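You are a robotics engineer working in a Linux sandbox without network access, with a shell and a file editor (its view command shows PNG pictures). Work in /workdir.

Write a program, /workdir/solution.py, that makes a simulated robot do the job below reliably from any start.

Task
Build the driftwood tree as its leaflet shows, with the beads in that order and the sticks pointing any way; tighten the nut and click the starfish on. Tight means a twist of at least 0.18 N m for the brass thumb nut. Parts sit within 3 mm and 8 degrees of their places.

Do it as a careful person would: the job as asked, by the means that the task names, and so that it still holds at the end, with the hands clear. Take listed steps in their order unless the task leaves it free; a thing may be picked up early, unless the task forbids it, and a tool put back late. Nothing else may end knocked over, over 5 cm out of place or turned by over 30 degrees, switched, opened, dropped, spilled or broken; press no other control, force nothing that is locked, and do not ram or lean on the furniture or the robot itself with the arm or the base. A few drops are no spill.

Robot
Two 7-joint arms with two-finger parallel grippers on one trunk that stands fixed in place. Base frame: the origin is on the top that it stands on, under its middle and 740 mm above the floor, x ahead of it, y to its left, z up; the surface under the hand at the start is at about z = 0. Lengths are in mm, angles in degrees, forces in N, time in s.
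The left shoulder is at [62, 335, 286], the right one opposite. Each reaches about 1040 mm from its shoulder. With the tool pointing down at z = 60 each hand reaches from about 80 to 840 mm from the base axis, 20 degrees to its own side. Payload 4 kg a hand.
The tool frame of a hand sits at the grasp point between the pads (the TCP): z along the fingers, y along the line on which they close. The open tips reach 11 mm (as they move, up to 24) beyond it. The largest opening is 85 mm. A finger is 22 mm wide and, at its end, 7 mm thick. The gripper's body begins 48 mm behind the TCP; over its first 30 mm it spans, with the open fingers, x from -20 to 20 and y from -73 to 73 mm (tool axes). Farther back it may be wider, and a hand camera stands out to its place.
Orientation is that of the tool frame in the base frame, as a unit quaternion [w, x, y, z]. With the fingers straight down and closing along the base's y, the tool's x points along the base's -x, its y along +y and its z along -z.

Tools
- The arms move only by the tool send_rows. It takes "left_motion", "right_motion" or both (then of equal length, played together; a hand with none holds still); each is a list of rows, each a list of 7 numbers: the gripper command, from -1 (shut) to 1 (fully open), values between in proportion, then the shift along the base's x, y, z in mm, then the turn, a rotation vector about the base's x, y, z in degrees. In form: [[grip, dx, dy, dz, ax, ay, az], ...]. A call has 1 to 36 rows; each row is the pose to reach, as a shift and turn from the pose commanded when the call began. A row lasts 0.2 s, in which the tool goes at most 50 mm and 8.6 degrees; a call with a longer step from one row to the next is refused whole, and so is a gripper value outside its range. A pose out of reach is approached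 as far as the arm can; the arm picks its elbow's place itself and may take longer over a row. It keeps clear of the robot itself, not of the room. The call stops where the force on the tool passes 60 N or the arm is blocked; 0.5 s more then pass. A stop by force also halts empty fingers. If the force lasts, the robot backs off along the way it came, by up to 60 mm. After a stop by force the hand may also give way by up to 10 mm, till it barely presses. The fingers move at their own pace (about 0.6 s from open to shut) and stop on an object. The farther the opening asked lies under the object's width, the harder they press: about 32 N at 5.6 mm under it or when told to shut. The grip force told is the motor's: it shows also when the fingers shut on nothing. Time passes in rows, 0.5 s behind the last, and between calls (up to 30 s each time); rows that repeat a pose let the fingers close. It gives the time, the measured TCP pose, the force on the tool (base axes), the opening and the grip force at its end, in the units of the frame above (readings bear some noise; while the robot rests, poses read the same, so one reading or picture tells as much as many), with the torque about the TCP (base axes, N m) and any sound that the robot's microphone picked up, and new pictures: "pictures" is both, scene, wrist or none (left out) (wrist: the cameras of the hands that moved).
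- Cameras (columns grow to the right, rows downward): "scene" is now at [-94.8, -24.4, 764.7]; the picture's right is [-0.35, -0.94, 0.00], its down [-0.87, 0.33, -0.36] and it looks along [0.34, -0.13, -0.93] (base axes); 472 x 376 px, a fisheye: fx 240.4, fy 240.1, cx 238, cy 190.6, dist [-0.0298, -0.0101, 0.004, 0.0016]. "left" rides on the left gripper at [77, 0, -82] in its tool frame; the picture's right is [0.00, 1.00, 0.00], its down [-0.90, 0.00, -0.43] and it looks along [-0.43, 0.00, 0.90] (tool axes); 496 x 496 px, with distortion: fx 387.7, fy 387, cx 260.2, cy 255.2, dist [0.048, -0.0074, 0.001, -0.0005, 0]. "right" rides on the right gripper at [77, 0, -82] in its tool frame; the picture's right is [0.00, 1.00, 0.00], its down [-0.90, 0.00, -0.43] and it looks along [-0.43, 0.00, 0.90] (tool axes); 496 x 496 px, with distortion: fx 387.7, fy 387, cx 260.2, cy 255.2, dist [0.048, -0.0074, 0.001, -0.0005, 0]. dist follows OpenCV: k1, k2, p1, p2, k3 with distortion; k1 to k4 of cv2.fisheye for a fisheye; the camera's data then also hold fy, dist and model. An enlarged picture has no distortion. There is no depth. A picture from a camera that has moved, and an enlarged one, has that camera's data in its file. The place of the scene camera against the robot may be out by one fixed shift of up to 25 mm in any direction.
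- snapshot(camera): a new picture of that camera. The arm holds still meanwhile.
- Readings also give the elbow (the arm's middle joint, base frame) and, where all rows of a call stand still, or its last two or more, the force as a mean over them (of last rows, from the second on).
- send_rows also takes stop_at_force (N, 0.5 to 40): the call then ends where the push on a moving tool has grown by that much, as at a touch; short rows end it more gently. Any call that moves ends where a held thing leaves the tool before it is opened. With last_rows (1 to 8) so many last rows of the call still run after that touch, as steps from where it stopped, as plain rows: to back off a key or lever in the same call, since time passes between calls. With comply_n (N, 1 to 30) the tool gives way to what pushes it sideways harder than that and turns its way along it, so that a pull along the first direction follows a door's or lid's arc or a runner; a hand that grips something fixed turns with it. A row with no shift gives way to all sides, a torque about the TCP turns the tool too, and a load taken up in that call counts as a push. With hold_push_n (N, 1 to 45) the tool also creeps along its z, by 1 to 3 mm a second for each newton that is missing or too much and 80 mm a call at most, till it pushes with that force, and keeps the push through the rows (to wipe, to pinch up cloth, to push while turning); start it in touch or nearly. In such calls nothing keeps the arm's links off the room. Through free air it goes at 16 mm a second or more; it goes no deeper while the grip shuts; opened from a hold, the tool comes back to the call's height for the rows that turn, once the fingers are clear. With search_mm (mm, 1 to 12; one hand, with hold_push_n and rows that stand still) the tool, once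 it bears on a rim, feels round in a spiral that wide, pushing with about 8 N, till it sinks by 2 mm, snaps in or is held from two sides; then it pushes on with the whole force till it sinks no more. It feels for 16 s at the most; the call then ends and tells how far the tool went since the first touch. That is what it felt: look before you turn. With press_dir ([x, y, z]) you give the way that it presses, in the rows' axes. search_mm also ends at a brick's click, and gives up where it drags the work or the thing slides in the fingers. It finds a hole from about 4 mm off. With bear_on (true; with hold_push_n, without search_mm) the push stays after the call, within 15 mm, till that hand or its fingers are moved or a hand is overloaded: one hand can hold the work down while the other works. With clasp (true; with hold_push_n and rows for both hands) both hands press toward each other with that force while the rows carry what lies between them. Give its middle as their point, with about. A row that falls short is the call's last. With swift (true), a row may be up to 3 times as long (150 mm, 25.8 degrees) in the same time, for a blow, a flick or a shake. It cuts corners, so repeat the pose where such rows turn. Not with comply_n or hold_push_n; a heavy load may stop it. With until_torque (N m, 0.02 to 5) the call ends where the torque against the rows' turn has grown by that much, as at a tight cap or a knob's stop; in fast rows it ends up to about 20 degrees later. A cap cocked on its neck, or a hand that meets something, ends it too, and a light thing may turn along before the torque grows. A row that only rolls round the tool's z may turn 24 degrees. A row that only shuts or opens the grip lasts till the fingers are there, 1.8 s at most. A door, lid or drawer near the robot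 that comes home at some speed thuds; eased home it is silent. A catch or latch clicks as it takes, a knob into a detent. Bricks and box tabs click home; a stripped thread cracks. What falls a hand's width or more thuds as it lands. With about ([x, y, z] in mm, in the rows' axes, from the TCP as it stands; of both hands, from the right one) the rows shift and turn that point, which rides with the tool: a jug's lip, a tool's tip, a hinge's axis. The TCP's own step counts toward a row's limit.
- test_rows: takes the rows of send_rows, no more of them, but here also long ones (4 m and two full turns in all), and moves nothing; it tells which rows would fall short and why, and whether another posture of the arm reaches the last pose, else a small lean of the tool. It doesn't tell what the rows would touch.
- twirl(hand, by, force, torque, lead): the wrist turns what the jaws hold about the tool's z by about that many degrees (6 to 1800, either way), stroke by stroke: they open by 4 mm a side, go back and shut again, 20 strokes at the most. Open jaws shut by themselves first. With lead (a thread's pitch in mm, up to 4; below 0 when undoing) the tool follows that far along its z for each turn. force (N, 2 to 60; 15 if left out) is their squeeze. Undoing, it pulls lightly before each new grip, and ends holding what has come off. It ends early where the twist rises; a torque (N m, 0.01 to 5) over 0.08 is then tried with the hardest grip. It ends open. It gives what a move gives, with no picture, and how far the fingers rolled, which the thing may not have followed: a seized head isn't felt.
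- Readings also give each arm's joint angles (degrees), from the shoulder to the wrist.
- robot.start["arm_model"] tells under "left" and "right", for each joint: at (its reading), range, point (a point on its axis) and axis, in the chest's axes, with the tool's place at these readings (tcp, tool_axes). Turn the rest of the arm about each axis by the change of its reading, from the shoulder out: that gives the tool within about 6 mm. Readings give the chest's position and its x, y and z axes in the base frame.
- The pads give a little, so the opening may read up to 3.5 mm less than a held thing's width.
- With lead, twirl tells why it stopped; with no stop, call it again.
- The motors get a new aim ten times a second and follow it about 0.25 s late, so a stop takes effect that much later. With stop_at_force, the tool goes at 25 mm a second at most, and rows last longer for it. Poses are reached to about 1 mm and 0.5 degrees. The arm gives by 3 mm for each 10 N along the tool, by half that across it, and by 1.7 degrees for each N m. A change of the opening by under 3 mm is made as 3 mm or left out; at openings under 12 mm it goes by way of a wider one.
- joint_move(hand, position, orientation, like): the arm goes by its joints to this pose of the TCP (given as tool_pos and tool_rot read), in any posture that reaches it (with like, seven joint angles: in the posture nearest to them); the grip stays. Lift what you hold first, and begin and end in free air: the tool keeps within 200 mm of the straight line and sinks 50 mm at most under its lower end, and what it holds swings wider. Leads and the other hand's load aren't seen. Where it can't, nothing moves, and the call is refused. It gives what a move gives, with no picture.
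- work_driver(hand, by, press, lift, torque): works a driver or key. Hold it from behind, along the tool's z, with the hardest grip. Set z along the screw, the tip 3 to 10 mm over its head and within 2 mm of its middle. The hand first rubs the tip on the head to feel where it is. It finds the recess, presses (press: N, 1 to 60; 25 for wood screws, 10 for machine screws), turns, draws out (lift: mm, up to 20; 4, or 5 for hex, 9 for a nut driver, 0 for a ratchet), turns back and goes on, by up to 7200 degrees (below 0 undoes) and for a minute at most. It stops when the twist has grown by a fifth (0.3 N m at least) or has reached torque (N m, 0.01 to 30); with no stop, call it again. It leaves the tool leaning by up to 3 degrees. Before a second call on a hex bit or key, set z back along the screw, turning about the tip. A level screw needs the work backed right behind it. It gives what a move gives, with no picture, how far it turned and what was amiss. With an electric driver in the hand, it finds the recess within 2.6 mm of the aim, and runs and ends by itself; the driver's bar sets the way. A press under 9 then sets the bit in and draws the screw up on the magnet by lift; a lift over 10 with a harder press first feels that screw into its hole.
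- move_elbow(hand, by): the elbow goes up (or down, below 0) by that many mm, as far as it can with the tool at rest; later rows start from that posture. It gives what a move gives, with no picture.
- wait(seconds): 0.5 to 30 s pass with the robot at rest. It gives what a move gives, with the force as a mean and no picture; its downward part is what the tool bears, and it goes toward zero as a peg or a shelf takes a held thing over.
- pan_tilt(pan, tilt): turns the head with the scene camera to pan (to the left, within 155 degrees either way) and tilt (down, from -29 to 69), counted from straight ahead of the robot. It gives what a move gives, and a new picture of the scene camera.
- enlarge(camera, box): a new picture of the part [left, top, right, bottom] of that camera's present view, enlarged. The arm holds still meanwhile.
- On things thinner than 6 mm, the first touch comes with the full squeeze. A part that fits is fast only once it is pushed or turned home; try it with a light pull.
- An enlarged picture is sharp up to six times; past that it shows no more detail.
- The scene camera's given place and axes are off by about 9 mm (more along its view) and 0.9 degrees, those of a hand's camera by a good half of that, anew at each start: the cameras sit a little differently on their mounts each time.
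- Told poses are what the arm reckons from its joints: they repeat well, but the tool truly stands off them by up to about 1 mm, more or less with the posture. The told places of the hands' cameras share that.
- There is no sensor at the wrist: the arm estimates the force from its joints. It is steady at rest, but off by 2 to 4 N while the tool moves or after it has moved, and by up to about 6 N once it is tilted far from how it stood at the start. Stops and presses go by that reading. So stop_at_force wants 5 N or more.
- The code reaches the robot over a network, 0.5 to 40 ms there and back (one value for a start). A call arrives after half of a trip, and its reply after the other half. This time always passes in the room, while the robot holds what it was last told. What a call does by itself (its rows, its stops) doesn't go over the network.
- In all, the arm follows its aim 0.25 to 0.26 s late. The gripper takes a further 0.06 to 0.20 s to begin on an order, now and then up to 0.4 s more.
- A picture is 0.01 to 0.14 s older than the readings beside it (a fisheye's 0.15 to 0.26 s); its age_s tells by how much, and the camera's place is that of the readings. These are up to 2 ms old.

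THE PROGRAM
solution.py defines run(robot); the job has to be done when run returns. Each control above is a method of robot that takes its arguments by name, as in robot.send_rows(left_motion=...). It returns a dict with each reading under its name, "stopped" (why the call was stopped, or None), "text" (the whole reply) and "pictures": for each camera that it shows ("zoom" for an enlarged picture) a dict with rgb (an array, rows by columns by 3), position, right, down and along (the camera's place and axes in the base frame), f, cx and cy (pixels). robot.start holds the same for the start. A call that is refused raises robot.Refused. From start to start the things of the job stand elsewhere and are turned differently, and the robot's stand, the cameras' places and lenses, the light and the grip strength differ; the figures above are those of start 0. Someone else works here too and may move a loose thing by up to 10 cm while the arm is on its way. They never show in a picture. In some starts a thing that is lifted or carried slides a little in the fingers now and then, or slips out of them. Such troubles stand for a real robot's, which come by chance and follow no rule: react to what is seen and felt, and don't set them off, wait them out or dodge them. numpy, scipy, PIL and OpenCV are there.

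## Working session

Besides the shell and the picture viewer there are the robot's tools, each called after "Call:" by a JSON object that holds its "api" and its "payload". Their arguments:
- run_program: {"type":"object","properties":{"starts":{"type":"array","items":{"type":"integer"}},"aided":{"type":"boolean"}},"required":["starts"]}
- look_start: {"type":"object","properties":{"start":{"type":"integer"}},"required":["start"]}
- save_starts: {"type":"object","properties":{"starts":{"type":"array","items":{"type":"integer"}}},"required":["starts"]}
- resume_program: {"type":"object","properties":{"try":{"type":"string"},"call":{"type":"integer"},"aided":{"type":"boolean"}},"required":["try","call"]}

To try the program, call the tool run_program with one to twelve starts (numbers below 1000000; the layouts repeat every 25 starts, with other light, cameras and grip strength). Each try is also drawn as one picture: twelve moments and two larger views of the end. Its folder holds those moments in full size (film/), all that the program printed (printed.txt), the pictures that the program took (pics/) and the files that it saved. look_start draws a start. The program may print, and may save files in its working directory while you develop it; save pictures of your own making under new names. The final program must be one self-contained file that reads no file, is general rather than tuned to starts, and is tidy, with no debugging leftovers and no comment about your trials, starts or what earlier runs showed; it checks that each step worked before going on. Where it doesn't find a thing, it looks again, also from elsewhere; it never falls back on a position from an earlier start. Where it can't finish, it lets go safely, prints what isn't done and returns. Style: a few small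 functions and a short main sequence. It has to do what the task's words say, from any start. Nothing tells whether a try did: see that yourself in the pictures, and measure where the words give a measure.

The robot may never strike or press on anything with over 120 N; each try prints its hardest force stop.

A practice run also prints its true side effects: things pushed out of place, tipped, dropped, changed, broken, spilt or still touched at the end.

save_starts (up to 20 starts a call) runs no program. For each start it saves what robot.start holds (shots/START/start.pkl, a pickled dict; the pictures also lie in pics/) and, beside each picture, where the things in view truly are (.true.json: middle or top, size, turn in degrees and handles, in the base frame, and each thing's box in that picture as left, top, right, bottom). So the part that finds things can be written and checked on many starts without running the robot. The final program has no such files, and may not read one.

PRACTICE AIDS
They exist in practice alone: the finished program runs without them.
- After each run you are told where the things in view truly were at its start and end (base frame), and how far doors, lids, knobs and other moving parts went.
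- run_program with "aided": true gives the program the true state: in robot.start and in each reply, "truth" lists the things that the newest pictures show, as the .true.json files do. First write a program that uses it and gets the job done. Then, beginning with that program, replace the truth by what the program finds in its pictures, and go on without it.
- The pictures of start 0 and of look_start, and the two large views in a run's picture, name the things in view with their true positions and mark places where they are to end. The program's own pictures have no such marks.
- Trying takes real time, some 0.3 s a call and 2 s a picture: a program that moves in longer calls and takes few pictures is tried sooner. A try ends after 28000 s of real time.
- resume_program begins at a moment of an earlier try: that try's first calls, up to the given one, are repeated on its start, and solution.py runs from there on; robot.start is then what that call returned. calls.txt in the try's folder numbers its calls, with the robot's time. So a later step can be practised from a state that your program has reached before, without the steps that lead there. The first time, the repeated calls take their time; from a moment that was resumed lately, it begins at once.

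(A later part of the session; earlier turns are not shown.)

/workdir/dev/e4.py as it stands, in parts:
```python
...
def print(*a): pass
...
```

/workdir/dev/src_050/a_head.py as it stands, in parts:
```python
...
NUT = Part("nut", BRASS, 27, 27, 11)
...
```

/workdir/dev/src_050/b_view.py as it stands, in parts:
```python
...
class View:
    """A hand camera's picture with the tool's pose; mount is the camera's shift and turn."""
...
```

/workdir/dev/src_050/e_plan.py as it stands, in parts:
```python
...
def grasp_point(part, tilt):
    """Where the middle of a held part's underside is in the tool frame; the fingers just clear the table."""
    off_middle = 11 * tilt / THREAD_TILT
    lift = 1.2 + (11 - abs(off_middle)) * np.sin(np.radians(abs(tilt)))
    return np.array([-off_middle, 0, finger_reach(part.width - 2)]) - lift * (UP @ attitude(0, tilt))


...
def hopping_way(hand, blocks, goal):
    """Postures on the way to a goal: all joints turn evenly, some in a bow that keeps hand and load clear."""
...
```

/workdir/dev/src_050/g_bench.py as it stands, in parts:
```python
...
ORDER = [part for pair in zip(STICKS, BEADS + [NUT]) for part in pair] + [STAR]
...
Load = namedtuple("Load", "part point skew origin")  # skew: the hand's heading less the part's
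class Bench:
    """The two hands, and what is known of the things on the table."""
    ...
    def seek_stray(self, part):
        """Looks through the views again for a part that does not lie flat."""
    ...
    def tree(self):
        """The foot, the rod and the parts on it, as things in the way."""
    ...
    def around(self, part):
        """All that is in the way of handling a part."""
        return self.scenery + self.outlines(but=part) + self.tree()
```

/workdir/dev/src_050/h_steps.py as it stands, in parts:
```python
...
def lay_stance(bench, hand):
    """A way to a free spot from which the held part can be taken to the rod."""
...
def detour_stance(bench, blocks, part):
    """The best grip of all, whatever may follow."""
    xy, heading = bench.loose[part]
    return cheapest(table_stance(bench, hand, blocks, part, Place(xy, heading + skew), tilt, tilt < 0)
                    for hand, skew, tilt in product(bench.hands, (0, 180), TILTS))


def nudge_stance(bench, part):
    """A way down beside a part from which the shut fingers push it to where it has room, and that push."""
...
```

Call:
{"api": "run_program", "payload": {"starts": [602,604,605,606,611,612,615,617,618,621,623,624]}}

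```text
start 602: the program ran to its end; ended at 3929 s after 1853 calls; force stops 0; side effects: none; picture: runs/050_start602/film.png
truly, at the start (base frame, mm): stone foot middle [315.0, -27.0, 114.0], turned -49.0 degrees; longest driftwood stick middle [508.0, 240.0, 8.0], turned 163.0 degrees; long driftwood stick middle [294.0, -342.0, 8.0], turned 102.0 degrees; longish driftwood stick middle [277.0, 289.0, 8.0], turned -4.0 degrees; white sea glass bead middle [472.0, -298.0, 6.0], turned -178.0 degrees; shortish driftwood stick middle [142.0, -27.0, 8.0], turned -88.0 degrees; brown sea glass bead middle [558.0, -348.0, 6.0], turned 103.0 degrees; short driftwood stick middle [468.0, 98.0, 8.0], turned -73.0 degrees; teal sea glass bead middle [400.0, -341.0, 6.0], turned -145.0 degrees; shortest driftwood stick middle [159.0, 151.0, 8.0], turned -64.0 degrees; starfish topper middle [427.0, -230.0, 8.0], turned -120.0 degrees; driftwood tree leaflet middle [631.0, -63.0, 133.0], turned -90.0 degrees
truly, at the end (base frame, mm): stone foot middle [315.0, -27.0, 114.0], turned -49.0 degrees; longest driftwood stick middle [315.0, -27.0, 52.0], turned -45.0 degrees; long driftwood stick middle [315.0, -28.0, 80.0], turned 135.0 degrees; longish driftwood stick middle [315.0, -27.0, 108.0], turned 135.0 degrees; shortish driftwood stick middle [314.0, -28.0, 136.0], turned 135.0 degrees; short driftwood stick middle [314.0, -28.0, 164.0], turned -120.0 degrees; shortest driftwood stick middle [316.0, -28.0, 192.0], turned -46.0 degrees; brass thumb nut middle [315.0, -27.0, 205.0], turned 13.0 degrees; starfish topper middle [315.0, -27.0, 248.0], turned -44.0 degrees; palm trunk middle [260.0, 495.0, 37.0], turned -90.0 degrees; keeper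 cottage middle [270.0, 585.0, 19.0], turned -90.0 degrees
522 it does not click
621 it does not click
744 it does not click
867 it does not click
990 it does not click
1113 it does not click
1236 it does not click
1359 it does not click
1482 it does not click
1605 it does not click
1728 it does not click
1851 it does not click
Stopped: it does not click. Not fitted: starfish

start 604: the program ran to its end; ended at 3809 s after 1824 calls; force stops 0; side effects: none; picture: runs/050_start604/film.png
truly, at the start (base frame, mm): stone foot middle [345.0, -49.0, 114.0], turned -99.0 degrees; longest driftwood stick middle [438.0, 344.0, 8.0], turned 98.0 degrees; green sea glass bead middle [471.0, -136.0, 6.0], turned -92.0 degrees; long driftwood stick middle [214.0, -206.0, 8.0], turned 88.0 degrees; blue sea glass bead middle [446.0, -212.0, 6.0], turned -137.0 degrees; longish driftwood stick middle [236.0, 201.0, 8.0], turned 108.0 degrees; shortish driftwood stick middle [335.0, -209.0, 8.0], turned -30.0 degrees; brown sea glass bead middle [484.0, -260.0, 6.0], turned 92.0 degrees; short driftwood stick middle [331.0, 242.0, 8.0], turned -119.0 degrees; teal sea glass bead middle [418.0, 86.0, 6.0], turned 148.0 degrees; shortest driftwood stick middle [323.0, 377.0, 8.0], turned -161.0 degrees; brass thumb nut middle [489.0, 145.0, 6.0], turned -5.0 degrees; starfish topper middle [341.0, 110.0, 8.0], turned 158.0 degrees; driftwood tree leaflet middle [631.0, 10.0, 133.0], turned -90.0 degrees; palm crown middle [445.0, 519.0, 15.0], turned -90.0 degrees; palm crown middle [350.0, 519.0, 15.0], turned -90.0 degrees
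truly, at the end (base frame, mm): stone foot middle [345.0, -49.0, 114.0], turned -99.0 degrees; longest driftwood stick middle [345.0, -49.0, 52.0], turned 30.0 degrees; long driftwood stick middle [344.0, -48.0, 80.0], turned 30.0 degrees; longish driftwood stick middle [344.0, -48.0, 108.0], turned 120.0 degrees; shortish driftwood stick middle [345.0, -48.0, 136.0], turned -30.0 degrees; short driftwood stick middle [344.0, -49.0, 164.0], turned -135.0 degrees; shortest driftwood stick middle [344.0, -50.0, 192.0], turned -135.0 degrees; brass thumb nut middle [345.0, -49.0, 205.0], turned -55.0 degrees; starfish topper middle [345.0, -49.0, 248.0], turned -10.0 degrees; palm trunk middle [260.0, 545.0, 37.0], turned -90.0 degrees; palm trunk middle [260.0, 485.0, 37.0], turned -90.0 degrees; palm crown middle [350.0, 519.0, 15.0], turned -90.0 degrees
515 it does not click
639 it does not click
763 it does not click
886 it does not click
1007 it does not click
1125 it does not click
1220 it does not click
1342 it does not click
1463 it does not click
1581 it does not click
1700 it does not click
1822 it does not click
Stopped: it does not click. Not fitted: starfish

start 605: the program ran to its end; ended at 1243 s after 597 calls; force stops 0; side effects: none; picture: runs/050_start605/film.png
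truly, at the start (base frame, mm): stone foot middle [343.0, -53.0, 114.0], turned 85.0 degrees; longest driftwood stick middle [394.0, 290.0, 8.0], turned -87.0 degrees; green sea glass bead middle [477.0, -117.0, 6.0], turned -69.0 degrees; long driftwood stick middle [208.0, 74.0, 8.0], turned -98.0 degrees; blue sea glass bead middle [147.0, -88.0, 6.0], turned 74.0 degrees; longish driftwood stick middle [250.0, 261.0, 8.0], turned 162.0 degrees; white sea glass bead middle [596.0, -268.0, 6.0], turned -60.0 degrees; shortish driftwood stick middle [185.0, -203.0, 8.0], turned 152.0 degrees; short driftwood stick middle [321.0, 130.0, 8.0], turned -173.0 degrees; teal sea glass bead middle [421.0, 69.0, 6.0], turned -156.0 degrees; shortest driftwood stick middle [204.0, 418.0, 8.0], turned 88.0 degrees; brass thumb nut middle [363.0, -165.0, 6.0], turned -172.0 degrees; starfish topper middle [484.0, 286.0, 8.0], turned 42.0 degrees; driftwood tree leaflet middle [630.0, -5.0, 133.0], turned -93.0 degrees
truly, at the end (base frame, mm): stone foot middle [343.0, -53.0, 114.0], turned 85.0 degrees; longest driftwood stick middle [343.0, -54.0, 52.0], turned -165.0 degrees; long driftwood stick middle [344.0, -54.0, 80.0], turned -165.0 degrees; longish driftwood stick middle [342.0, -53.0, 108.0], turned 150.0 degrees; shortish driftwood stick middle [343.0, -54.0, 136.0], turned 165.0 degrees; short driftwood stick middle [343.0, -53.0, 164.0], turned 151.0 degrees; shortest driftwood stick middle [344.0, -52.0, 192.0], turned 45.0 degrees; brass thumb nut middle [343.0, -53.0, 205.0], turned -178.0 degrees; starfish topper middle [343.0, -53.0, 247.0], turned 180.0 degrees; palm trunk middle [260.0, 545.0, 37.0], turned -90.0 degrees; palm trunk middle [260.0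, 485.0, 37.0], turned -90.0 degrees; palm crown middle [350.0, 519.0, 15.0], turned -90.0 degrees
499 it does not click

start 606: the program ran to its end; ended at 1207 s after 582 calls; force stops 0; side effects: none; picture: runs/050_start606/film.png
truly, at the start (base frame, mm): stone foot middle [325.0, -113.0, 114.0], turned -94.0 degrees; longest driftwood stick middle [461.0, 161.0, 8.0], turned -84.0 degrees; green sea glass bead middle [398.0, -279.0, 6.0], turned -78.0 degrees; long driftwood stick middle [294.0, -337.0, 8.0], turned -112.0 degrees; longish driftwood stick middle [128.0, 133.0, 8.0], turned -119.0 degrees; white sea glass bead middle [431.0, -354.0, 6.0], turned -104.0 degrees; shortish driftwood stick middle [444.0, -51.0, 8.0], turned -77.0 degrees; brown sea glass bead middle [420.0, -411.0, 6.0], turned -72.0 degrees; short driftwood stick middle [312.0, 70.0, 8.0], turned -39.0 degrees; teal sea glass bead middle [459.0, -255.0, 6.0], turned -171.0 degrees; shortest driftwood stick middle [237.0, 249.0, 8.0], turned 107.0 degrees; brass thumb nut middle [503.0, -27.0, 6.0], turned -87.0 degrees; starfish topper middle [199.0, -73.0, 8.0], turned 71.0 degrees; driftwood tree leaflet middle [641.0, -59.0, 133.0], turned -91.0 degrees
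truly, at the end (base frame, mm): stone foot middle [324.0, -114.0, 114.0], turned -95.0 degrees; longest driftwood stick middle [324.0, -113.0, 52.0], turned -105.0 degrees; long driftwood stick middle [324.0, -113.0, 80.0], turned -76.0 degrees; longish driftwood stick middle [324.0, -113.0, 108.0], turned 118.0 degrees; shortish driftwood stick middle [324.0, -114.0, 136.0], turned -60.0 degrees; short driftwood stick middle [324.0, -115.0, 164.0], turned -61.0 degrees; shortest driftwood stick middle [323.0, -112.0, 192.0], turned 118.0 degrees; brass thumb nut middle [324.0, -114.0, 205.0], turned -132.0 degrees; starfish topper middle [324.0, -114.0, 247.0], turned 180.0 degrees; keeper cottage middle [270.0, 535.0, 19.0], turned -90.0 degrees
185 it is not where it was
289 it slipped out of the fingers

start 611: the program ran to its end; ended at 1470 s after 746 calls; force stops 0; side effects: none; picture: runs/050_start611/film.png
truly, at the start (base frame, mm): stone foot middle [207.0, -71.0, 114.0], turned -84.0 degrees; longest driftwood stick middle [352.0, 19.0, 8.0], turned -91.0 degrees; green sea glass bead middle [397.0, -230.0, 6.0], turned -38.0 degrees; long driftwood stick middle [250.0, -281.0, 8.0], turned 112.0 degrees; longish driftwood stick middle [281.0, 100.0, 8.0], turned -72.0 degrees; white sea glass bead middle [419.0, -138.0, 6.0], turned -109.0 degrees; shortish driftwood stick middle [376.0, -428.0, 8.0], turned 4.0 degrees; brown sea glass bead middle [436.0, -362.0, 6.0], turned -36.0 degrees; short driftwood stick middle [397.0, 234.0, 8.0], turned 59.0 degrees; shortest driftwood stick middle [154.0, 103.0, 8.0], turned -87.0 degrees; brass thumb nut middle [428.0, -44.0, 6.0], turned 59.0 degrees; starfish topper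 middle [616.0, -311.0, 8.0], turned -4.0 degrees; driftwood tree leaflet middle [614.0, 33.0, 133.0], turned -93.0 degrees; palm crown middle [445.0, 419.0, 15.0], turned -90.0 degrees; palm trunk middle [260.0, 385.0, 37.0], turned -90.0 degrees
truly, at the end (base frame, mm): stone foot middle [207.0, -71.0, 114.0], turned -84.0 degrees; longest driftwood stick middle [207.0, -70.0, 52.0], turned -150.0 degrees; long driftwood stick middle [208.0, -71.0, 80.0], turned -180.0 degrees; longish driftwood stick middle [207.0, -71.0, 108.0], turned 16.0 degrees; shortish driftwood stick middle [207.0, -70.0, 136.0], turned -30.0 degrees; short driftwood stick middle [205.0, -72.0, 164.0], turned -151.0 degrees; shortest driftwood stick middle [205.0, -71.0, 192.0], turned -151.0 degrees; brass thumb nut middle [207.0, -71.0, 205.0], turned 36.0 degrees; starfish topper middle [207.0, -71.0, 247.0], turned -84.0 degrees; keeper cottage middle [270.0, 535.0, 19.0], turned -90.0 degrees
70 joint_move was refused: it found no way there; nothing moved
224 the fingers did not close on it
261 it slipped out of the fingers
424 it is not where it was
656 it does not click

start 612: the program did not end by itself; ended at 1152 s after 545 calls; force stops 0; side effects: dw star is still touched; picture: runs/050_start612/film.png
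truly, at the start (base frame, mm): stone foot middle [194.0, -411.0, 114.0], turned -4.0 degrees; longest driftwood stick middle [422.0, -101.0, 8.0], turned 65.0 degrees; green sea glass bead middle [505.0, -619.0, 6.0], turned 164.0 degrees; long driftwood stick middle [151.0, -658.0, 8.0], turned 68.0 degrees; blue sea glass bead middle [486.0, -461.0, 6.0], turned -50.0 degrees; longish driftwood stick middle [231.0, -155.0, 8.0], turned -92.0 degrees; white sea glass bead middle [362.0, -649.0, 6.0], turned 90.0 degrees; shortish driftwood stick middle [377.0, -528.0, 8.0], turned -64.0 degrees; brown sea glass bead middle [304.0, -421.0, 6.0], turned 130.0 degrees; short driftwood stick middle [224.0, -305.0, 8.0], turned 176.0 degrees; teal sea glass bead middle [584.0, -643.0, 6.0], turned -175.0 degrees; shortest driftwood stick middle [255.0, -3.0, 8.0], turned 52.0 degrees; brass thumb nut middle [424.0, -314.0, 6.0], turned 99.0 degrees; starfish topper middle [400.0, -393.0, 8.0], turned 86.0 degrees; palm crown middle [445.0, 119.0, 15.0], turned -90.0 degrees; driftwood tree leaflet middle [631.0, -346.0, 133.0], turned -87.0 degrees
truly, at the end (base frame, mm): stone foot middle [194.0, -411.0, 114.0], turned -4.0 degrees; longest driftwood stick middle [193.0, -410.0, 52.0], turned 121.0 degrees; long driftwood stick middle [193.0, -410.0, 80.0], turned -60.0 degrees; longish driftwood stick middle [193.0, -409.0, 108.0], turned 120.0 degrees; shortish driftwood stick middle [194.0, -411.0, 136.0], turned -135.0 degrees; short driftwood stick middle [193.0, -411.0, 164.0], turned -120.0 degrees; shortest driftwood stick middle [194.0, -409.0, 192.0], turned 59.0 degrees; brass thumb nut middle [194.0, -411.0, 205.0], turned 16.0 degrees; starfish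 topper middle [327.0, -626.0, 345.0], turned 152.0 degrees
132 it slipped out of the fingers
169 it slipped out of the fingers
305 joint_move was refused: it found no way there; nothing moved

start 615: the program ran to its end; ended at 3749 s after 1808 calls; force stops 0; side effects: none; picture: runs/050_start615/film.png
truly, at the start (base frame, mm): stone foot middle [391.0, -83.0, 114.0], turned 95.0 degrees; longest driftwood stick middle [439.0, 152.0, 8.0], turned -64.0 degrees; long driftwood stick middle [264.0, -125.0, 8.0], turned 76.0 degrees; longish driftwood stick middle [124.0, 12.0, 8.0], turned 90.0 degrees; white sea glass bead middle [505.0, -15.0, 6.0], turned -64.0 degrees; shortish driftwood stick middle [367.0, -347.0, 8.0], turned -18.0 degrees; brown sea glass bead middle [192.0, -34.0, 6.0], turned 96.0 degrees; short driftwood stick middle [335.0, 128.0, 8.0], turned -89.0 degrees; teal sea glass bead middle [498.0, -343.0, 6.0], turned -26.0 degrees; shortest driftwood stick middle [239.0, 217.0, 8.0], turned -11.0 degrees; brass thumb nut middle [286.0, 125.0, 6.0], turned -166.0 degrees; starfish topper middle [416.0, -225.0, 8.0], turned 154.0 degrees; driftwood tree leaflet middle [642.0, -42.0, 133.0], turned -90.0 degrees; palm trunk middle [260.0, 435.0, 37.0], turned -90.0 degrees; palm crown middle [445.0, 469.0, 15.0], turned -90.0 degrees; palm crown middle [350.0, 469.0, 15.0], turned -90.0 degrees
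truly, at the end (base frame, mm): stone foot middle [391.0, -83.0, 114.0], turned 95.0 degrees; longest driftwood stick middle [391.0, -84.0, 52.0], turned -60.0 degrees; long driftwood stick middle [391.0, -84.0, 80.0], turned 165.0 degrees; longish driftwood stick middle [391.0, -84.0, 108.0], turned -30.0 degrees; shortish driftwood stick middle [392.0, -83.0, 136.0], turned -135.0 degrees; short driftwood stick middle [390.0, -84.0, 164.0], turned -120.0 degrees; shortest driftwood stick middle [391.0, -82.0, 192.0], turned 60.0 degrees; brass thumb nut middle [391.0, -83.0, 205.0], turned 157.0 degrees; starfish topper middle [391.0, -84.0, 248.0], turned 90.0 degrees; palm trunk middle [260.0, 495.0, 37.0], turned -90.0 degrees; keeper cottage middle [270.0, 585.0, 19.0], turned -90.0 degrees
526 it does not click
649 it does not click
743 it does not click
866 it does not click
984 it does not click
1107 it does not click
1225 it does not click
1348 it does not click
1466 it does not click
1589 it does not click
1707 it does not click
1806 it does not click
Stopped: it does not click. Not fitted: starfish

start 617: the program ran to its end; ended at 1446 s after 699 calls; force stops 0; side effects: none; picture: runs/050_start617/film.png
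truly, at the start (base frame, mm): stone foot middle [398.0, -440.0, 114.0], turned 30.0 degrees; longest driftwood stick middle [378.0, -191.0, 8.0], turned 92.0 degrees; green sea glass bead middle [479.0, -245.0, 6.0], turned -21.0 degrees; long driftwood stick middle [191.0, -590.0, 8.0], turned -139.0 degrees; blue sea glass bead middle [353.0, -699.0, 6.0], turned 99.0 degrees; longish driftwood stick middle [147.0, -105.0, 8.0], turned -103.0 degrees; white sea glass bead middle [301.0, -759.0, 6.0], turned -123.0 degrees; shortish driftwood stick middle [203.0, -395.0, 8.0], turned 66.0 degrees; brown sea glass bead middle [148.0, -714.0, 6.0], turned 52.0 degrees; short driftwood stick middle [461.0, -141.0, 8.0], turned -87.0 degrees; teal sea glass bead middle [484.0, -639.0, 6.0], turned 42.0 degrees; shortest driftwood stick middle [162.0, -251.0, 8.0], turned -32.0 degrees; starfish topper middle [380.0, -622.0, 8.0], turned -145.0 degrees; palm crown middle [445.0, 119.0, 15.0], turned -90.0 degrees; palm crown middle [350.0, 119.0, 15.0], turned -90.0 degrees; sand snowman middle [475.0, 225.0, 27.0], turned -90.0 degrees
truly, at the end (base frame, mm): stone foot middle [399.0, -439.0, 114.0], turned 30.0 degrees; longest driftwood stick middle [399.0, -440.0, 52.0], turned 135.0 degrees; long driftwood stick middle [399.0, -439.0, 80.0], turned -119.0 degrees; longish driftwood stick middle [399.0, -440.0, 108.0], turned -120.0 degrees; shortish driftwood stick middle [398.0, -440.0, 136.0], turned 89.0 degrees; short driftwood stick middle [399.0, -441.0, 164.0], turned -90.0 degrees; shortest driftwood stick middle [398.0, -440.0, 192.0], turned -121.0 degrees; brass thumb nut middle [399.0, -439.0, 205.0], turned -33.0 degrees; starfish topper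 middle [399.0, -439.0, 247.0], turned 30.0 degrees
490 it does not click
608 it does not click

start 618: the program ran to its end; ended at 3710 s after 1753 calls; force stops 0; side effects: none; picture: runs/050_start618/film.png
truly, at the start (base frame, mm): stone foot middle [396.0, -15.0, 114.0], turned -37.0 degrees; longest driftwood stick middle [154.0, 122.0, 8.0], turned 178.0 degrees; green sea glass bead middle [169.0, -308.0, 6.0], turned -152.0 degrees; long driftwood stick middle [372.0, -164.0, 8.0], turned -10.0 degrees; blue sea glass bead middle [304.0, -280.0, 6.0], turned 114.0 degrees; longish driftwood stick middle [252.0, 247.0, 8.0], turned 162.0 degrees; white sea glass bead middle [363.0, -297.0, 6.0], turned -157.0 degrees; shortish driftwood stick middle [119.0, -204.0, 8.0], turned 79.0 degrees; brown sea glass bead middle [534.0, -277.0, 6.0], turned 115.0 degrees; short driftwood stick middle [388.0, 207.0, 8.0], turned 77.0 degrees; shortest driftwood stick middle [551.0, 333.0, 8.0], turned 107.0 degrees; brass thumb nut middle [471.0, 247.0, 6.0], turned 155.0 degrees; starfish topper middle [196.0, -23.0, 8.0], turned 142.0 degrees; driftwood tree leaflet middle [624.0, 28.0, 133.0], turned -92.0 degrees
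truly, at the end (base frame, mm): stone foot middle [396.0, -15.0, 114.0], turned -37.0 degrees; longest driftwood stick middle [396.0, -15.0, 52.0], turned 120.0 degrees; long driftwood stick middle [396.0, -15.0, 80.0], turned -90.0 degrees; longish driftwood stick middle [396.0, -15.0, 108.0], turned 120.0 degrees; shortish driftwood stick middle [397.0, -16.0, 136.0], turned -74.0 degrees; short driftwood stick middle [397.0, -14.0, 164.0], turned 75.0 degrees; shortest driftwood stick middle [397.0, -14.0, 192.0], turned 60.0 degrees; brass thumb nut middle [396.0, -15.0, 205.0], turned 118.0 degrees; starfish topper middle [396.0, -15.0, 248.0], turned 140.0 degrees; palm trunk middle [260.0, 545.0, 37.0], turned -90.0 degrees; palm trunk middle [260.0, 485.0, 37.0], turned -90.0 degrees
446 it does not click
545 it does not click
668 it does not click
767 it does not click
889 it does not click
1012 it does not click
1136 it does not click
1259 it does not click
1381 it does not click
1504 it does not click
1628 it does not click
1751 it does not click
Stopped: it does not click. Not fitted: starfish

start 621: the program ran to its end; ended at 3762 s after 1806 calls; force stops 0; side effects: none; picture: runs/050_start621/film.png
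truly, at the start (base frame, mm): stone foot middle [354.0, -92.0, 114.0], turned -87.0 degrees; longest driftwood stick middle [485.0, 134.0, 8.0], turned -89.0 degrees; green sea glass bead middle [472.0, -318.0, 6.0], turned 133.0 degrees; long driftwood stick middle [200.0, -238.0, 8.0], turned 129.0 degrees; blue sea glass bead middle [523.0, -388.0, 6.0], turned -66.0 degrees; longish driftwood stick middle [250.0, 104.0, 8.0], turned -48.0 degrees; white sea glass bead middle [374.0, -220.0, 6.0], turned 64.0 degrees; shortish driftwood stick middle [471.0, -176.0, 8.0], turned -109.0 degrees; brown sea glass bead middle [394.0, -429.0, 6.0], turned 88.0 degrees; short driftwood stick middle [177.0, -92.0, 8.0], turned 159.0 degrees; teal sea glass bead middle [566.0, -454.0, 6.0], turned -115.0 degrees; shortest driftwood stick middle [265.0, 244.0, 8.0], turned -34.0 degrees; brass thumb nut middle [367.0, 143.0, 6.0], turned -116.0 degrees; starfish topper middle [338.0, -359.0, 8.0], turned -23.0 degrees; driftwood tree leaflet middle [631.0, -90.0, 133.0], turned -90.0 degrees
truly, at the end (base frame, mm): stone foot middle [354.0, -92.0, 114.0], turned -87.0 degrees; longest driftwood stick middle [354.0, -92.0, 52.0], turned -134.0 degrees; long driftwood stick middle [354.0, -92.0, 80.0], turned -135.0 degrees; longish driftwood stick middle [354.0, -91.0, 108.0], turned 44.0 degrees; shortish driftwood stick middle [355.0, -92.0, 136.0], turned -60.0 degrees; short driftwood stick middle [354.0, -93.0, 164.0], turned -60.0 degrees; shortest driftwood stick middle [355.0, -93.0, 192.0], turned -61.0 degrees; brass thumb nut middle [354.0, -92.0, 205.0], turned 165.0 degrees; starfish topper middle [354.0, -92.0, 248.0], turned -180.0 degrees; keeper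 cottage middle [270.0, 535.0, 19.0], turned -90.0 degrees
504 it does not click
622 it does not click
741 it does not click
840 it does not click
963 it does not click
1080 it does not click
1199 it does not click
1322 it does not click
1445 it does not click
1562 it does not click
1681 it does not click
1804 it does not click
Stopped: it does not click. Not fitted: starfish

start 623: the program ran to its end; ended at 1228 s after 616 calls; force stops 0; side effects: none; picture: runs/050_start623/film.png
truly, at the start (base frame, mm): stone foot middle [167.0, 106.0, 114.0], turned 6.0 degrees; longest driftwood stick middle [442.0, 348.0, 8.0], turned 83.0 degrees; green sea glass bead middle [290.0, -277.0, 6.0], turned -119.0 degrees; long driftwood stick middle [157.0, -124.0, 8.0], turned -158.0 degrees; blue sea glass bead middle [187.0, -245.0, 6.0], turned -42.0 degrees; longish driftwood stick middle [360.0, 76.0, 8.0], turned 83.0 degrees; white sea glass bead middle [426.0, -75.0, 6.0], turned -104.0 degrees; shortish driftwood stick middle [556.0, -287.0, 8.0], turned 20.0 degrees; brown sea glass bead middle [245.0, -328.0, 6.0], turned 84.0 degrees; short driftwood stick middle [193.0, 259.0, 8.0], turned -12.0 degrees; teal sea glass bead middle [338.0, -316.0, 6.0], turned 68.0 degrees; shortest driftwood stick middle [310.0, 325.0, 8.0], turned -13.0 degrees; brass thumb nut middle [281.0, -27.0, 6.0], turned 168.0 degrees; starfish topper middle [325.0, -164.0, 8.0], turned -41.0 degrees; palm crown middle [445.0, 519.0, 15.0], turned -90.0 degrees; palm crown middle [350.0, 519.0, 15.0], turned -90.0 degrees
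truly, at the end (base frame, mm): stone foot middle [167.0, 106.0, 114.0], turned 6.0 degrees; longest driftwood stick middle [167.0, 107.0, 52.0], turned -165.0 degrees; long driftwood stick middle [167.0, 106.0, 80.0], turned -167.0 degrees; longish driftwood stick middle [166.0, 106.0, 108.0], turned 164.0 degrees; shortish driftwood stick middle [167.0, 105.0, 136.0], turned 164.0 degrees; short driftwood stick middle [168.0, 105.0, 164.0], turned -31.0 degrees; shortest driftwood stick middle [168.0, 105.0, 192.0], turned -31.0 degrees; brass thumb nut middle [167.0, 106.0, 205.0], turned 178.0 degrees; starfish topper middle [167.0, 106.0, 247.0], turned -84.0 degrees; palm trunk middle [260.0, 545.0, 37.0], turned -90.0 degrees; palm trunk middle [260.0, 485.0, 37.0], turned -90.0 degrees
69 it slipped out of the fingers
402 it slipped out of the fingers
446 it slipped out of the fingers

start 624: the program ran to its end; ended at 2981 s after 1439 calls; force stops 0; side effects: none; picture: runs/050_start624/film.png
truly, at the start (base frame, mm): stone foot middle [342.0, 22.0, 114.0], turned -78.0 degrees; longest driftwood stick middle [420.0, 245.0, 8.0], turned -93.0 degrees; long driftwood stick middle [210.0, -24.0, 8.0], turned 96.0 degrees; longish driftwood stick middle [175.0, 218.0, 8.0], turned -109.0 degrees; white sea glass bead middle [387.0, -136.0, 6.0], turned -110.0 degrees; shortish driftwood stick middle [304.0, -136.0, 8.0], turned 83.0 degrees; brown sea glass bead middle [343.0, -304.0, 6.0], turned -55.0 degrees; short driftwood stick middle [357.0, 202.0, 8.0], turned -97.0 degrees; teal sea glass bead middle [132.0, -147.0, 6.0], turned 135.0 degrees; shortest driftwood stick middle [268.0, 326.0, 8.0], turned 83.0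 degrees; brass thumb nut middle [475.0, 156.0, 6.0], turned -157.0 degrees; starfish topper middle [267.0, 176.0, 8.0], turned 70.0 degrees; driftwood tree leaflet middle [636.0, 18.0, 133.0], turned -92.0 degrees; palm trunk middle [260.0, 485.0, 37.0], turned -90.0 degrees; palm crown middle [445.0, 519.0, 15.0], turned -90.0 degrees; palm crown middle [350.0, 519.0, 15.0], turned -90.0 degrees
truly, at the end (base frame, mm): stone foot middle [342.0, 22.0, 114.0], turned -78.0 degrees; longest driftwood stick middle [341.0, 21.0, 52.0], turned -15.0 degrees; long driftwood stick middle [342.0, 22.0, 80.0], turned 150.0 degrees; longish driftwood stick middle [343.0, 22.0, 108.0], turned 30.0 degrees; shortish driftwood stick middle [341.0, 21.0, 136.0], turned 135.0 degrees; short driftwood stick middle [341.0, 20.0, 164.0], turned -120.0 degrees; shortest driftwood stick middle [341.0, 23.0, 192.0], turned 119.0 degrees; brass thumb nut middle [342.0, 22.0, 205.0], turned 167.0 degrees; starfish topper middle [341.0, 22.0, 248.0], turned -166.0 degrees; palm trunk middle [260.0, 545.0, 37.0], turned -90.0 degrees; palm trunk middle [260.0, 485.0, 37.0], turned -90.0 degrees; palm crown middle [350.0, 519.0, 15.0], turned -90.0 degrees
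192 it slipped out of the fingers
463 it is not where it was
641 it does not click
717 it does not click
788 it does not click
857 it does not click
933 it does not click
1008 it does not click
1078 it does not click
1147 it does not click
1223 it does not click
1298 it does not click
1368 it does not click
1437 it does not click
Stopped: it does not click. Not fitted: starfish
```

```bash
cd /workdir; for s in 602 604 615 618 621 624 605 606 611 617 623; do echo $s $(grep "set_opening<press_star\|lower<press_star" runs/050_start$s/dev.txt | head -10 | sed -E 's/^[0-9]+ (.) (.).* t [0-9.]+ \[ *[^ ]+ +[^ ]+ +([^ ]+) *\] w ([0-9.]+).*q \[[^]]*\] *(.?).*/\1\2:\3,w\4\5/'); done; tail -4 runs/050_start612/dev.txt | cut -c1-200; tail -3 runs/050_start612/calls.txt | cut -c1-200; cat runs/050_start612/printed.txt | tail -5
```

```text
602 rl:274.1,w75.2 rs:274.2,w9.2 rl:273.8,w8.8 rs:274.,w75.2 ll:273.6,w75.6 ls:274.1,w53.2 ls:274.,w75.6 rl:273.9,w75.2 rs:274.1,w8.8 rl:273.8,w8.8
604 ll:273.6,w75.6 ls:273.6,w9.1 ll:273.3,w9.1 ls:273.4,w75.6 rl:273.9,w75.1 rs:274.1,w53.3 rs:274.,w75.6 ll:273.8,w75.6 ls:273.7,w9.1 ll:273.4,w8.9
615 rl:273.9,w75.6 rs:274.,w9.2 rl:273.5,w9.2 rs:273.6,w74.8 rl:273.7,w74.8 rs:274.,w53.2 rs:274.,w75.6 rl:273.4,w75.6 rs:274.3,w8.9 rl:274.,w8.9
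618 rl:273.9,w75.1 rs:273.6,w9.2 rl:273.4,w9.2 rs:273.5,w75.7 ll:273.9,w75.7 ls:274.,w53.2 ls:274.,w75.7 rl:273.6,w75.7 rs:273.8,w9.2 rl:273.6,w9.2
621 rl:273.5,w75.7 rs:273.7,w9.4 rl:273.4,w9.4 rs:273.5,w74.9 ll:273.9,w75.3 ls:274.4,w53.0 ls:273.8,w75.7 rl:273.2,w74.9 rs:274.2,w9.0 rl:273.8,w9.0
624 rl:273.8,w75.5 rs:273.9,w9.3 rl:273.5,w9.3 rs:273.6,w75.5 ll:274.1,w75.2 ls:274.2,w53.1 ls:274.2,w75.5 rl:273.7,w75.5 rs:273.9,w9.0 rl:273.5,w9.0
605 rl:274.,w75.5 rs:273.8,w9.2 rl:273.1,w9.2 rs:273.3,w75.1 ll:273.6,w75.1 ls:274.3,w53.3 ls:274.3,w75.5 rl:273.8,w75.1 rs:274.,w8.9 rl:273.4,w8.9
606 rl:273.9,w75.6 rs:273.6,w9.1 rl:273.2,w9.1 rs:273.5,w75.6 ll:274.1,w75.1 ls:274.8,w52.8 ls:274.8,w75.6 rl:273.9,w75.6 rs:273.9,w9.1 rl:273.6,w9.1
611 ll:273.6,w74.8 ls:274.3,w8.8 ll:273.8,w8.8 ls:273.8,w75.2 rl:273.8,w75.6 rs:274.3,w53.2 rs:274.3,w75.6 ll:273.9,w75.2 ls:273.7,w8.8 ll:273.4,w8.8
617 rl:274.1,w75.1 rs:273.7,w9.2 rl:273.5,w9.2 rs:273.7,w75.7 rl:274.3,w75.7 rs:274.4,w53.2 rs:274.3,w75.7 rl:274.2,w75.7 rs:274.2,w8.8 rl:273.8,w8.8
623 ll:273.8,w75.1 ls:274.,w8.7 ll:272.8,w8.7h ll:272.8,w8.7 ls:272.8,w75.1
543 r lower<pick<fetch<thread<fit t 1147.8 [ 327.2 -629.2   24.4] w 49.1 F [-1.  -1.4 -0.1] q [  12   60   37  117   34   29 -139] 
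544 r set_opening<pick<fetch<thread<fit t 1148.8 [ 327.2 -629.2   24.3] w 33.1 F [-2.  -1.7 -0.3] q [  12   60   37  117   34   29 -139] 
545 r rise<pick<fetch<thread<fit t 1151.8 [ 325.5 -630.   360.4] w 33.1 F [-0.9 -2.3 -2. ] q [  19   17   43  102   40   76 -109] 
   stance right cost 0.5 head 255.0 tilt -47 [ 189.5 -425.4  234.4] [ 35 -22  91 111 -15  98 -53]
542 1147.8 s send_rows
543 1148.8 s send_rows
544 1151.8 s send_rows
132 it slipped out of the fingers
169 it slipped out of the fingers
305 joint_move was refused: it found no way there; nothing moved
```

```bash
cd /workdir; grep "press_star" runs/050_start602/dev.txt | head -22 | sed -E 's/<[a-z_<]*//; s/ +/ /g; s/q \[[^]]*\]//' | cut -c1-230 | sed -n '4,5p;18,22p'; ls -la --time-style=full-iso runs/050_start612 | cut -c24-100; ls -la --time-style=full-iso runs/050_start6{05,06,11,17}/dev.txt | cut -c24-100; free -g | head -2; nproc
```

```text
485 r set_opening t 973.0 [315.7 -27.1 274.2] w 9.2 F [-1. -1.3 0.8]  
486 r lower t 973.9 [315.6 -26.7 273.8] w 8.8 F [-1.3 -3.9 17.1]  
501 r lower t 1003.1 [315.5 -27.1 273.9] w 75.2 F [-1.3 0.4 0.4]  
502 r set_opening t 1004.6 [315.4 -27.1 274.1] w 8.8 F [-1.2 0.4 0.5]  
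503 r lower t 1005.5 [315.4 -26.7 273.8] w 8.8 F [-2.9 -2. 16.7]  
504 r set_opening t 1007.2 [315.4 -26.8 274. ] w 75.2 F [-0.3 -0.3 -0.1]  
505 r rise t 1008.7 [315.1 -27.1 360. ] w 75.2 F [-0.9 0.5 0.6]  

ent    4096 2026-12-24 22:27:23.794845103 +0000 .
ent    4096 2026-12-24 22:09:46.905721313 +0000 ..
ent   11804 1970-01-01 00:00:00.000000000 +0000 calls.txt
ent   64392 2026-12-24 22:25:49.170849145 +0000 dev.txt
ent    4096 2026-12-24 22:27:23.738845105 +0000 film
ent 1435133 1970-01-01 00:00:00.000000000 +0000 film.png
ent   12288 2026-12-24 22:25:46.228539082 +0000 pics
ent     133 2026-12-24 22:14:54.116376466 +0000 printed.txt
ent   63117 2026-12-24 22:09:29.461079231 +0000 solution.py
t 70438 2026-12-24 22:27:19.382845291 +0000 runs/050_start605/dev.txt
t 68819 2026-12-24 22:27:58.315816555 +0000 runs/050_start606/dev.txt
t 86758 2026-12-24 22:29:47.451255464 +0000 runs/050_start611/dev.txt
t 83557 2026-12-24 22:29:10.143620183 +0000 runs/050_start617/dev.txt
               total        used        free      shared  buff/cache   available
Mem:               3           0           2           0           0           3
2
```

```bash
cd /workdir
cat > dev/t_mem.py <<'E'
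import pickle,glob,sys,time,tracemalloc,resource
exec(''.join(open(f).read() for f in sorted(glob.glob('/workdir/dev/src/*.py'))))
print('base rss',resource.getrusage(0).ru_maxrss//1024)
L=pickle.load(open('/workdir/runs/045_start512/log.pkl','rb'))
M={e['hand']:(e['tint'],e['mount']) for e in L}; L=[e for e in L if e['tag'].startswith('tour')][:10]
class R: start={f'{n}_{k}':v for n in('left','right') for k,v in {'tool_rot':[0,0,1,0],'tool_pos':[330,560,460],'joint angles':[-8,-14,31,94,-1,75,20],'wrist_force':[0,0,0],'gripper_width':85}.items()}
b=Bench(R); Hs={h.name:h for h in b.hands}
for h in b.hands: h.tint,h.mount=M[h.name]
tracemalloc.start()
def t(name,f):
    tracemalloc.reset_peak(); t0=time.time(); r=f(); print(name,'now %d peak %d MB %.1fs'%(*(x/1e6 for x in tracemalloc.get_traced_memory()),time.time()-t0)); return r
for n in (1,3):
    b.views=[(Hs[e['hand']],View(e['picture'],e['pose'],e['opening'])) for e in L]*n
    t('take_stock',b.take_stock); print(b.foot,len(b.loose))
b.fixtures=b.scenery+[b.edge]
t('stray',lambda:b.seek_stray(NUT))
for p in ORDER[:8]: b.fitted[p]=30; b.loose.pop(p)
h=b.hands[1]; p=ORDER[8]
s=t('detour',lambda:detour_stance(b,b.around(p),p)); h=s.hand; h.load=Load(p,grasp_point(p,s.tilt),0,s); h.joints=s.top.joints
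s2=t('lay',lambda:lay_stance(b,h)); print(s.cost,s2.cost)
t('hop',lambda:hopping_way(h,b.scenery+b.tree(),s2.top)); t('nudge',lambda:nudge_stance(b,p))
E
python3 dev/t_mem.py
```

```text
base rss 111
take_stock now 41 peak 79 MB 7.1s
Place(xy=array([ 194.60315427, -409.77282086]), heading=86) 13
take_stock now 41 peak 202 MB 16.7s
Place(xy=array([ 194.60315427, -409.77282086]), heading=86) 13
stray now 41 peak 221 MB 2.1s
detour now 41 peak 60 MB 2.8s
lay now 41 peak 185 MB 7.1s
2.921959083022989 1.3332012756260443
hop now 42 peak 177 MB 0.2s
nudge now 41 peak 70 MB 14.7s
```

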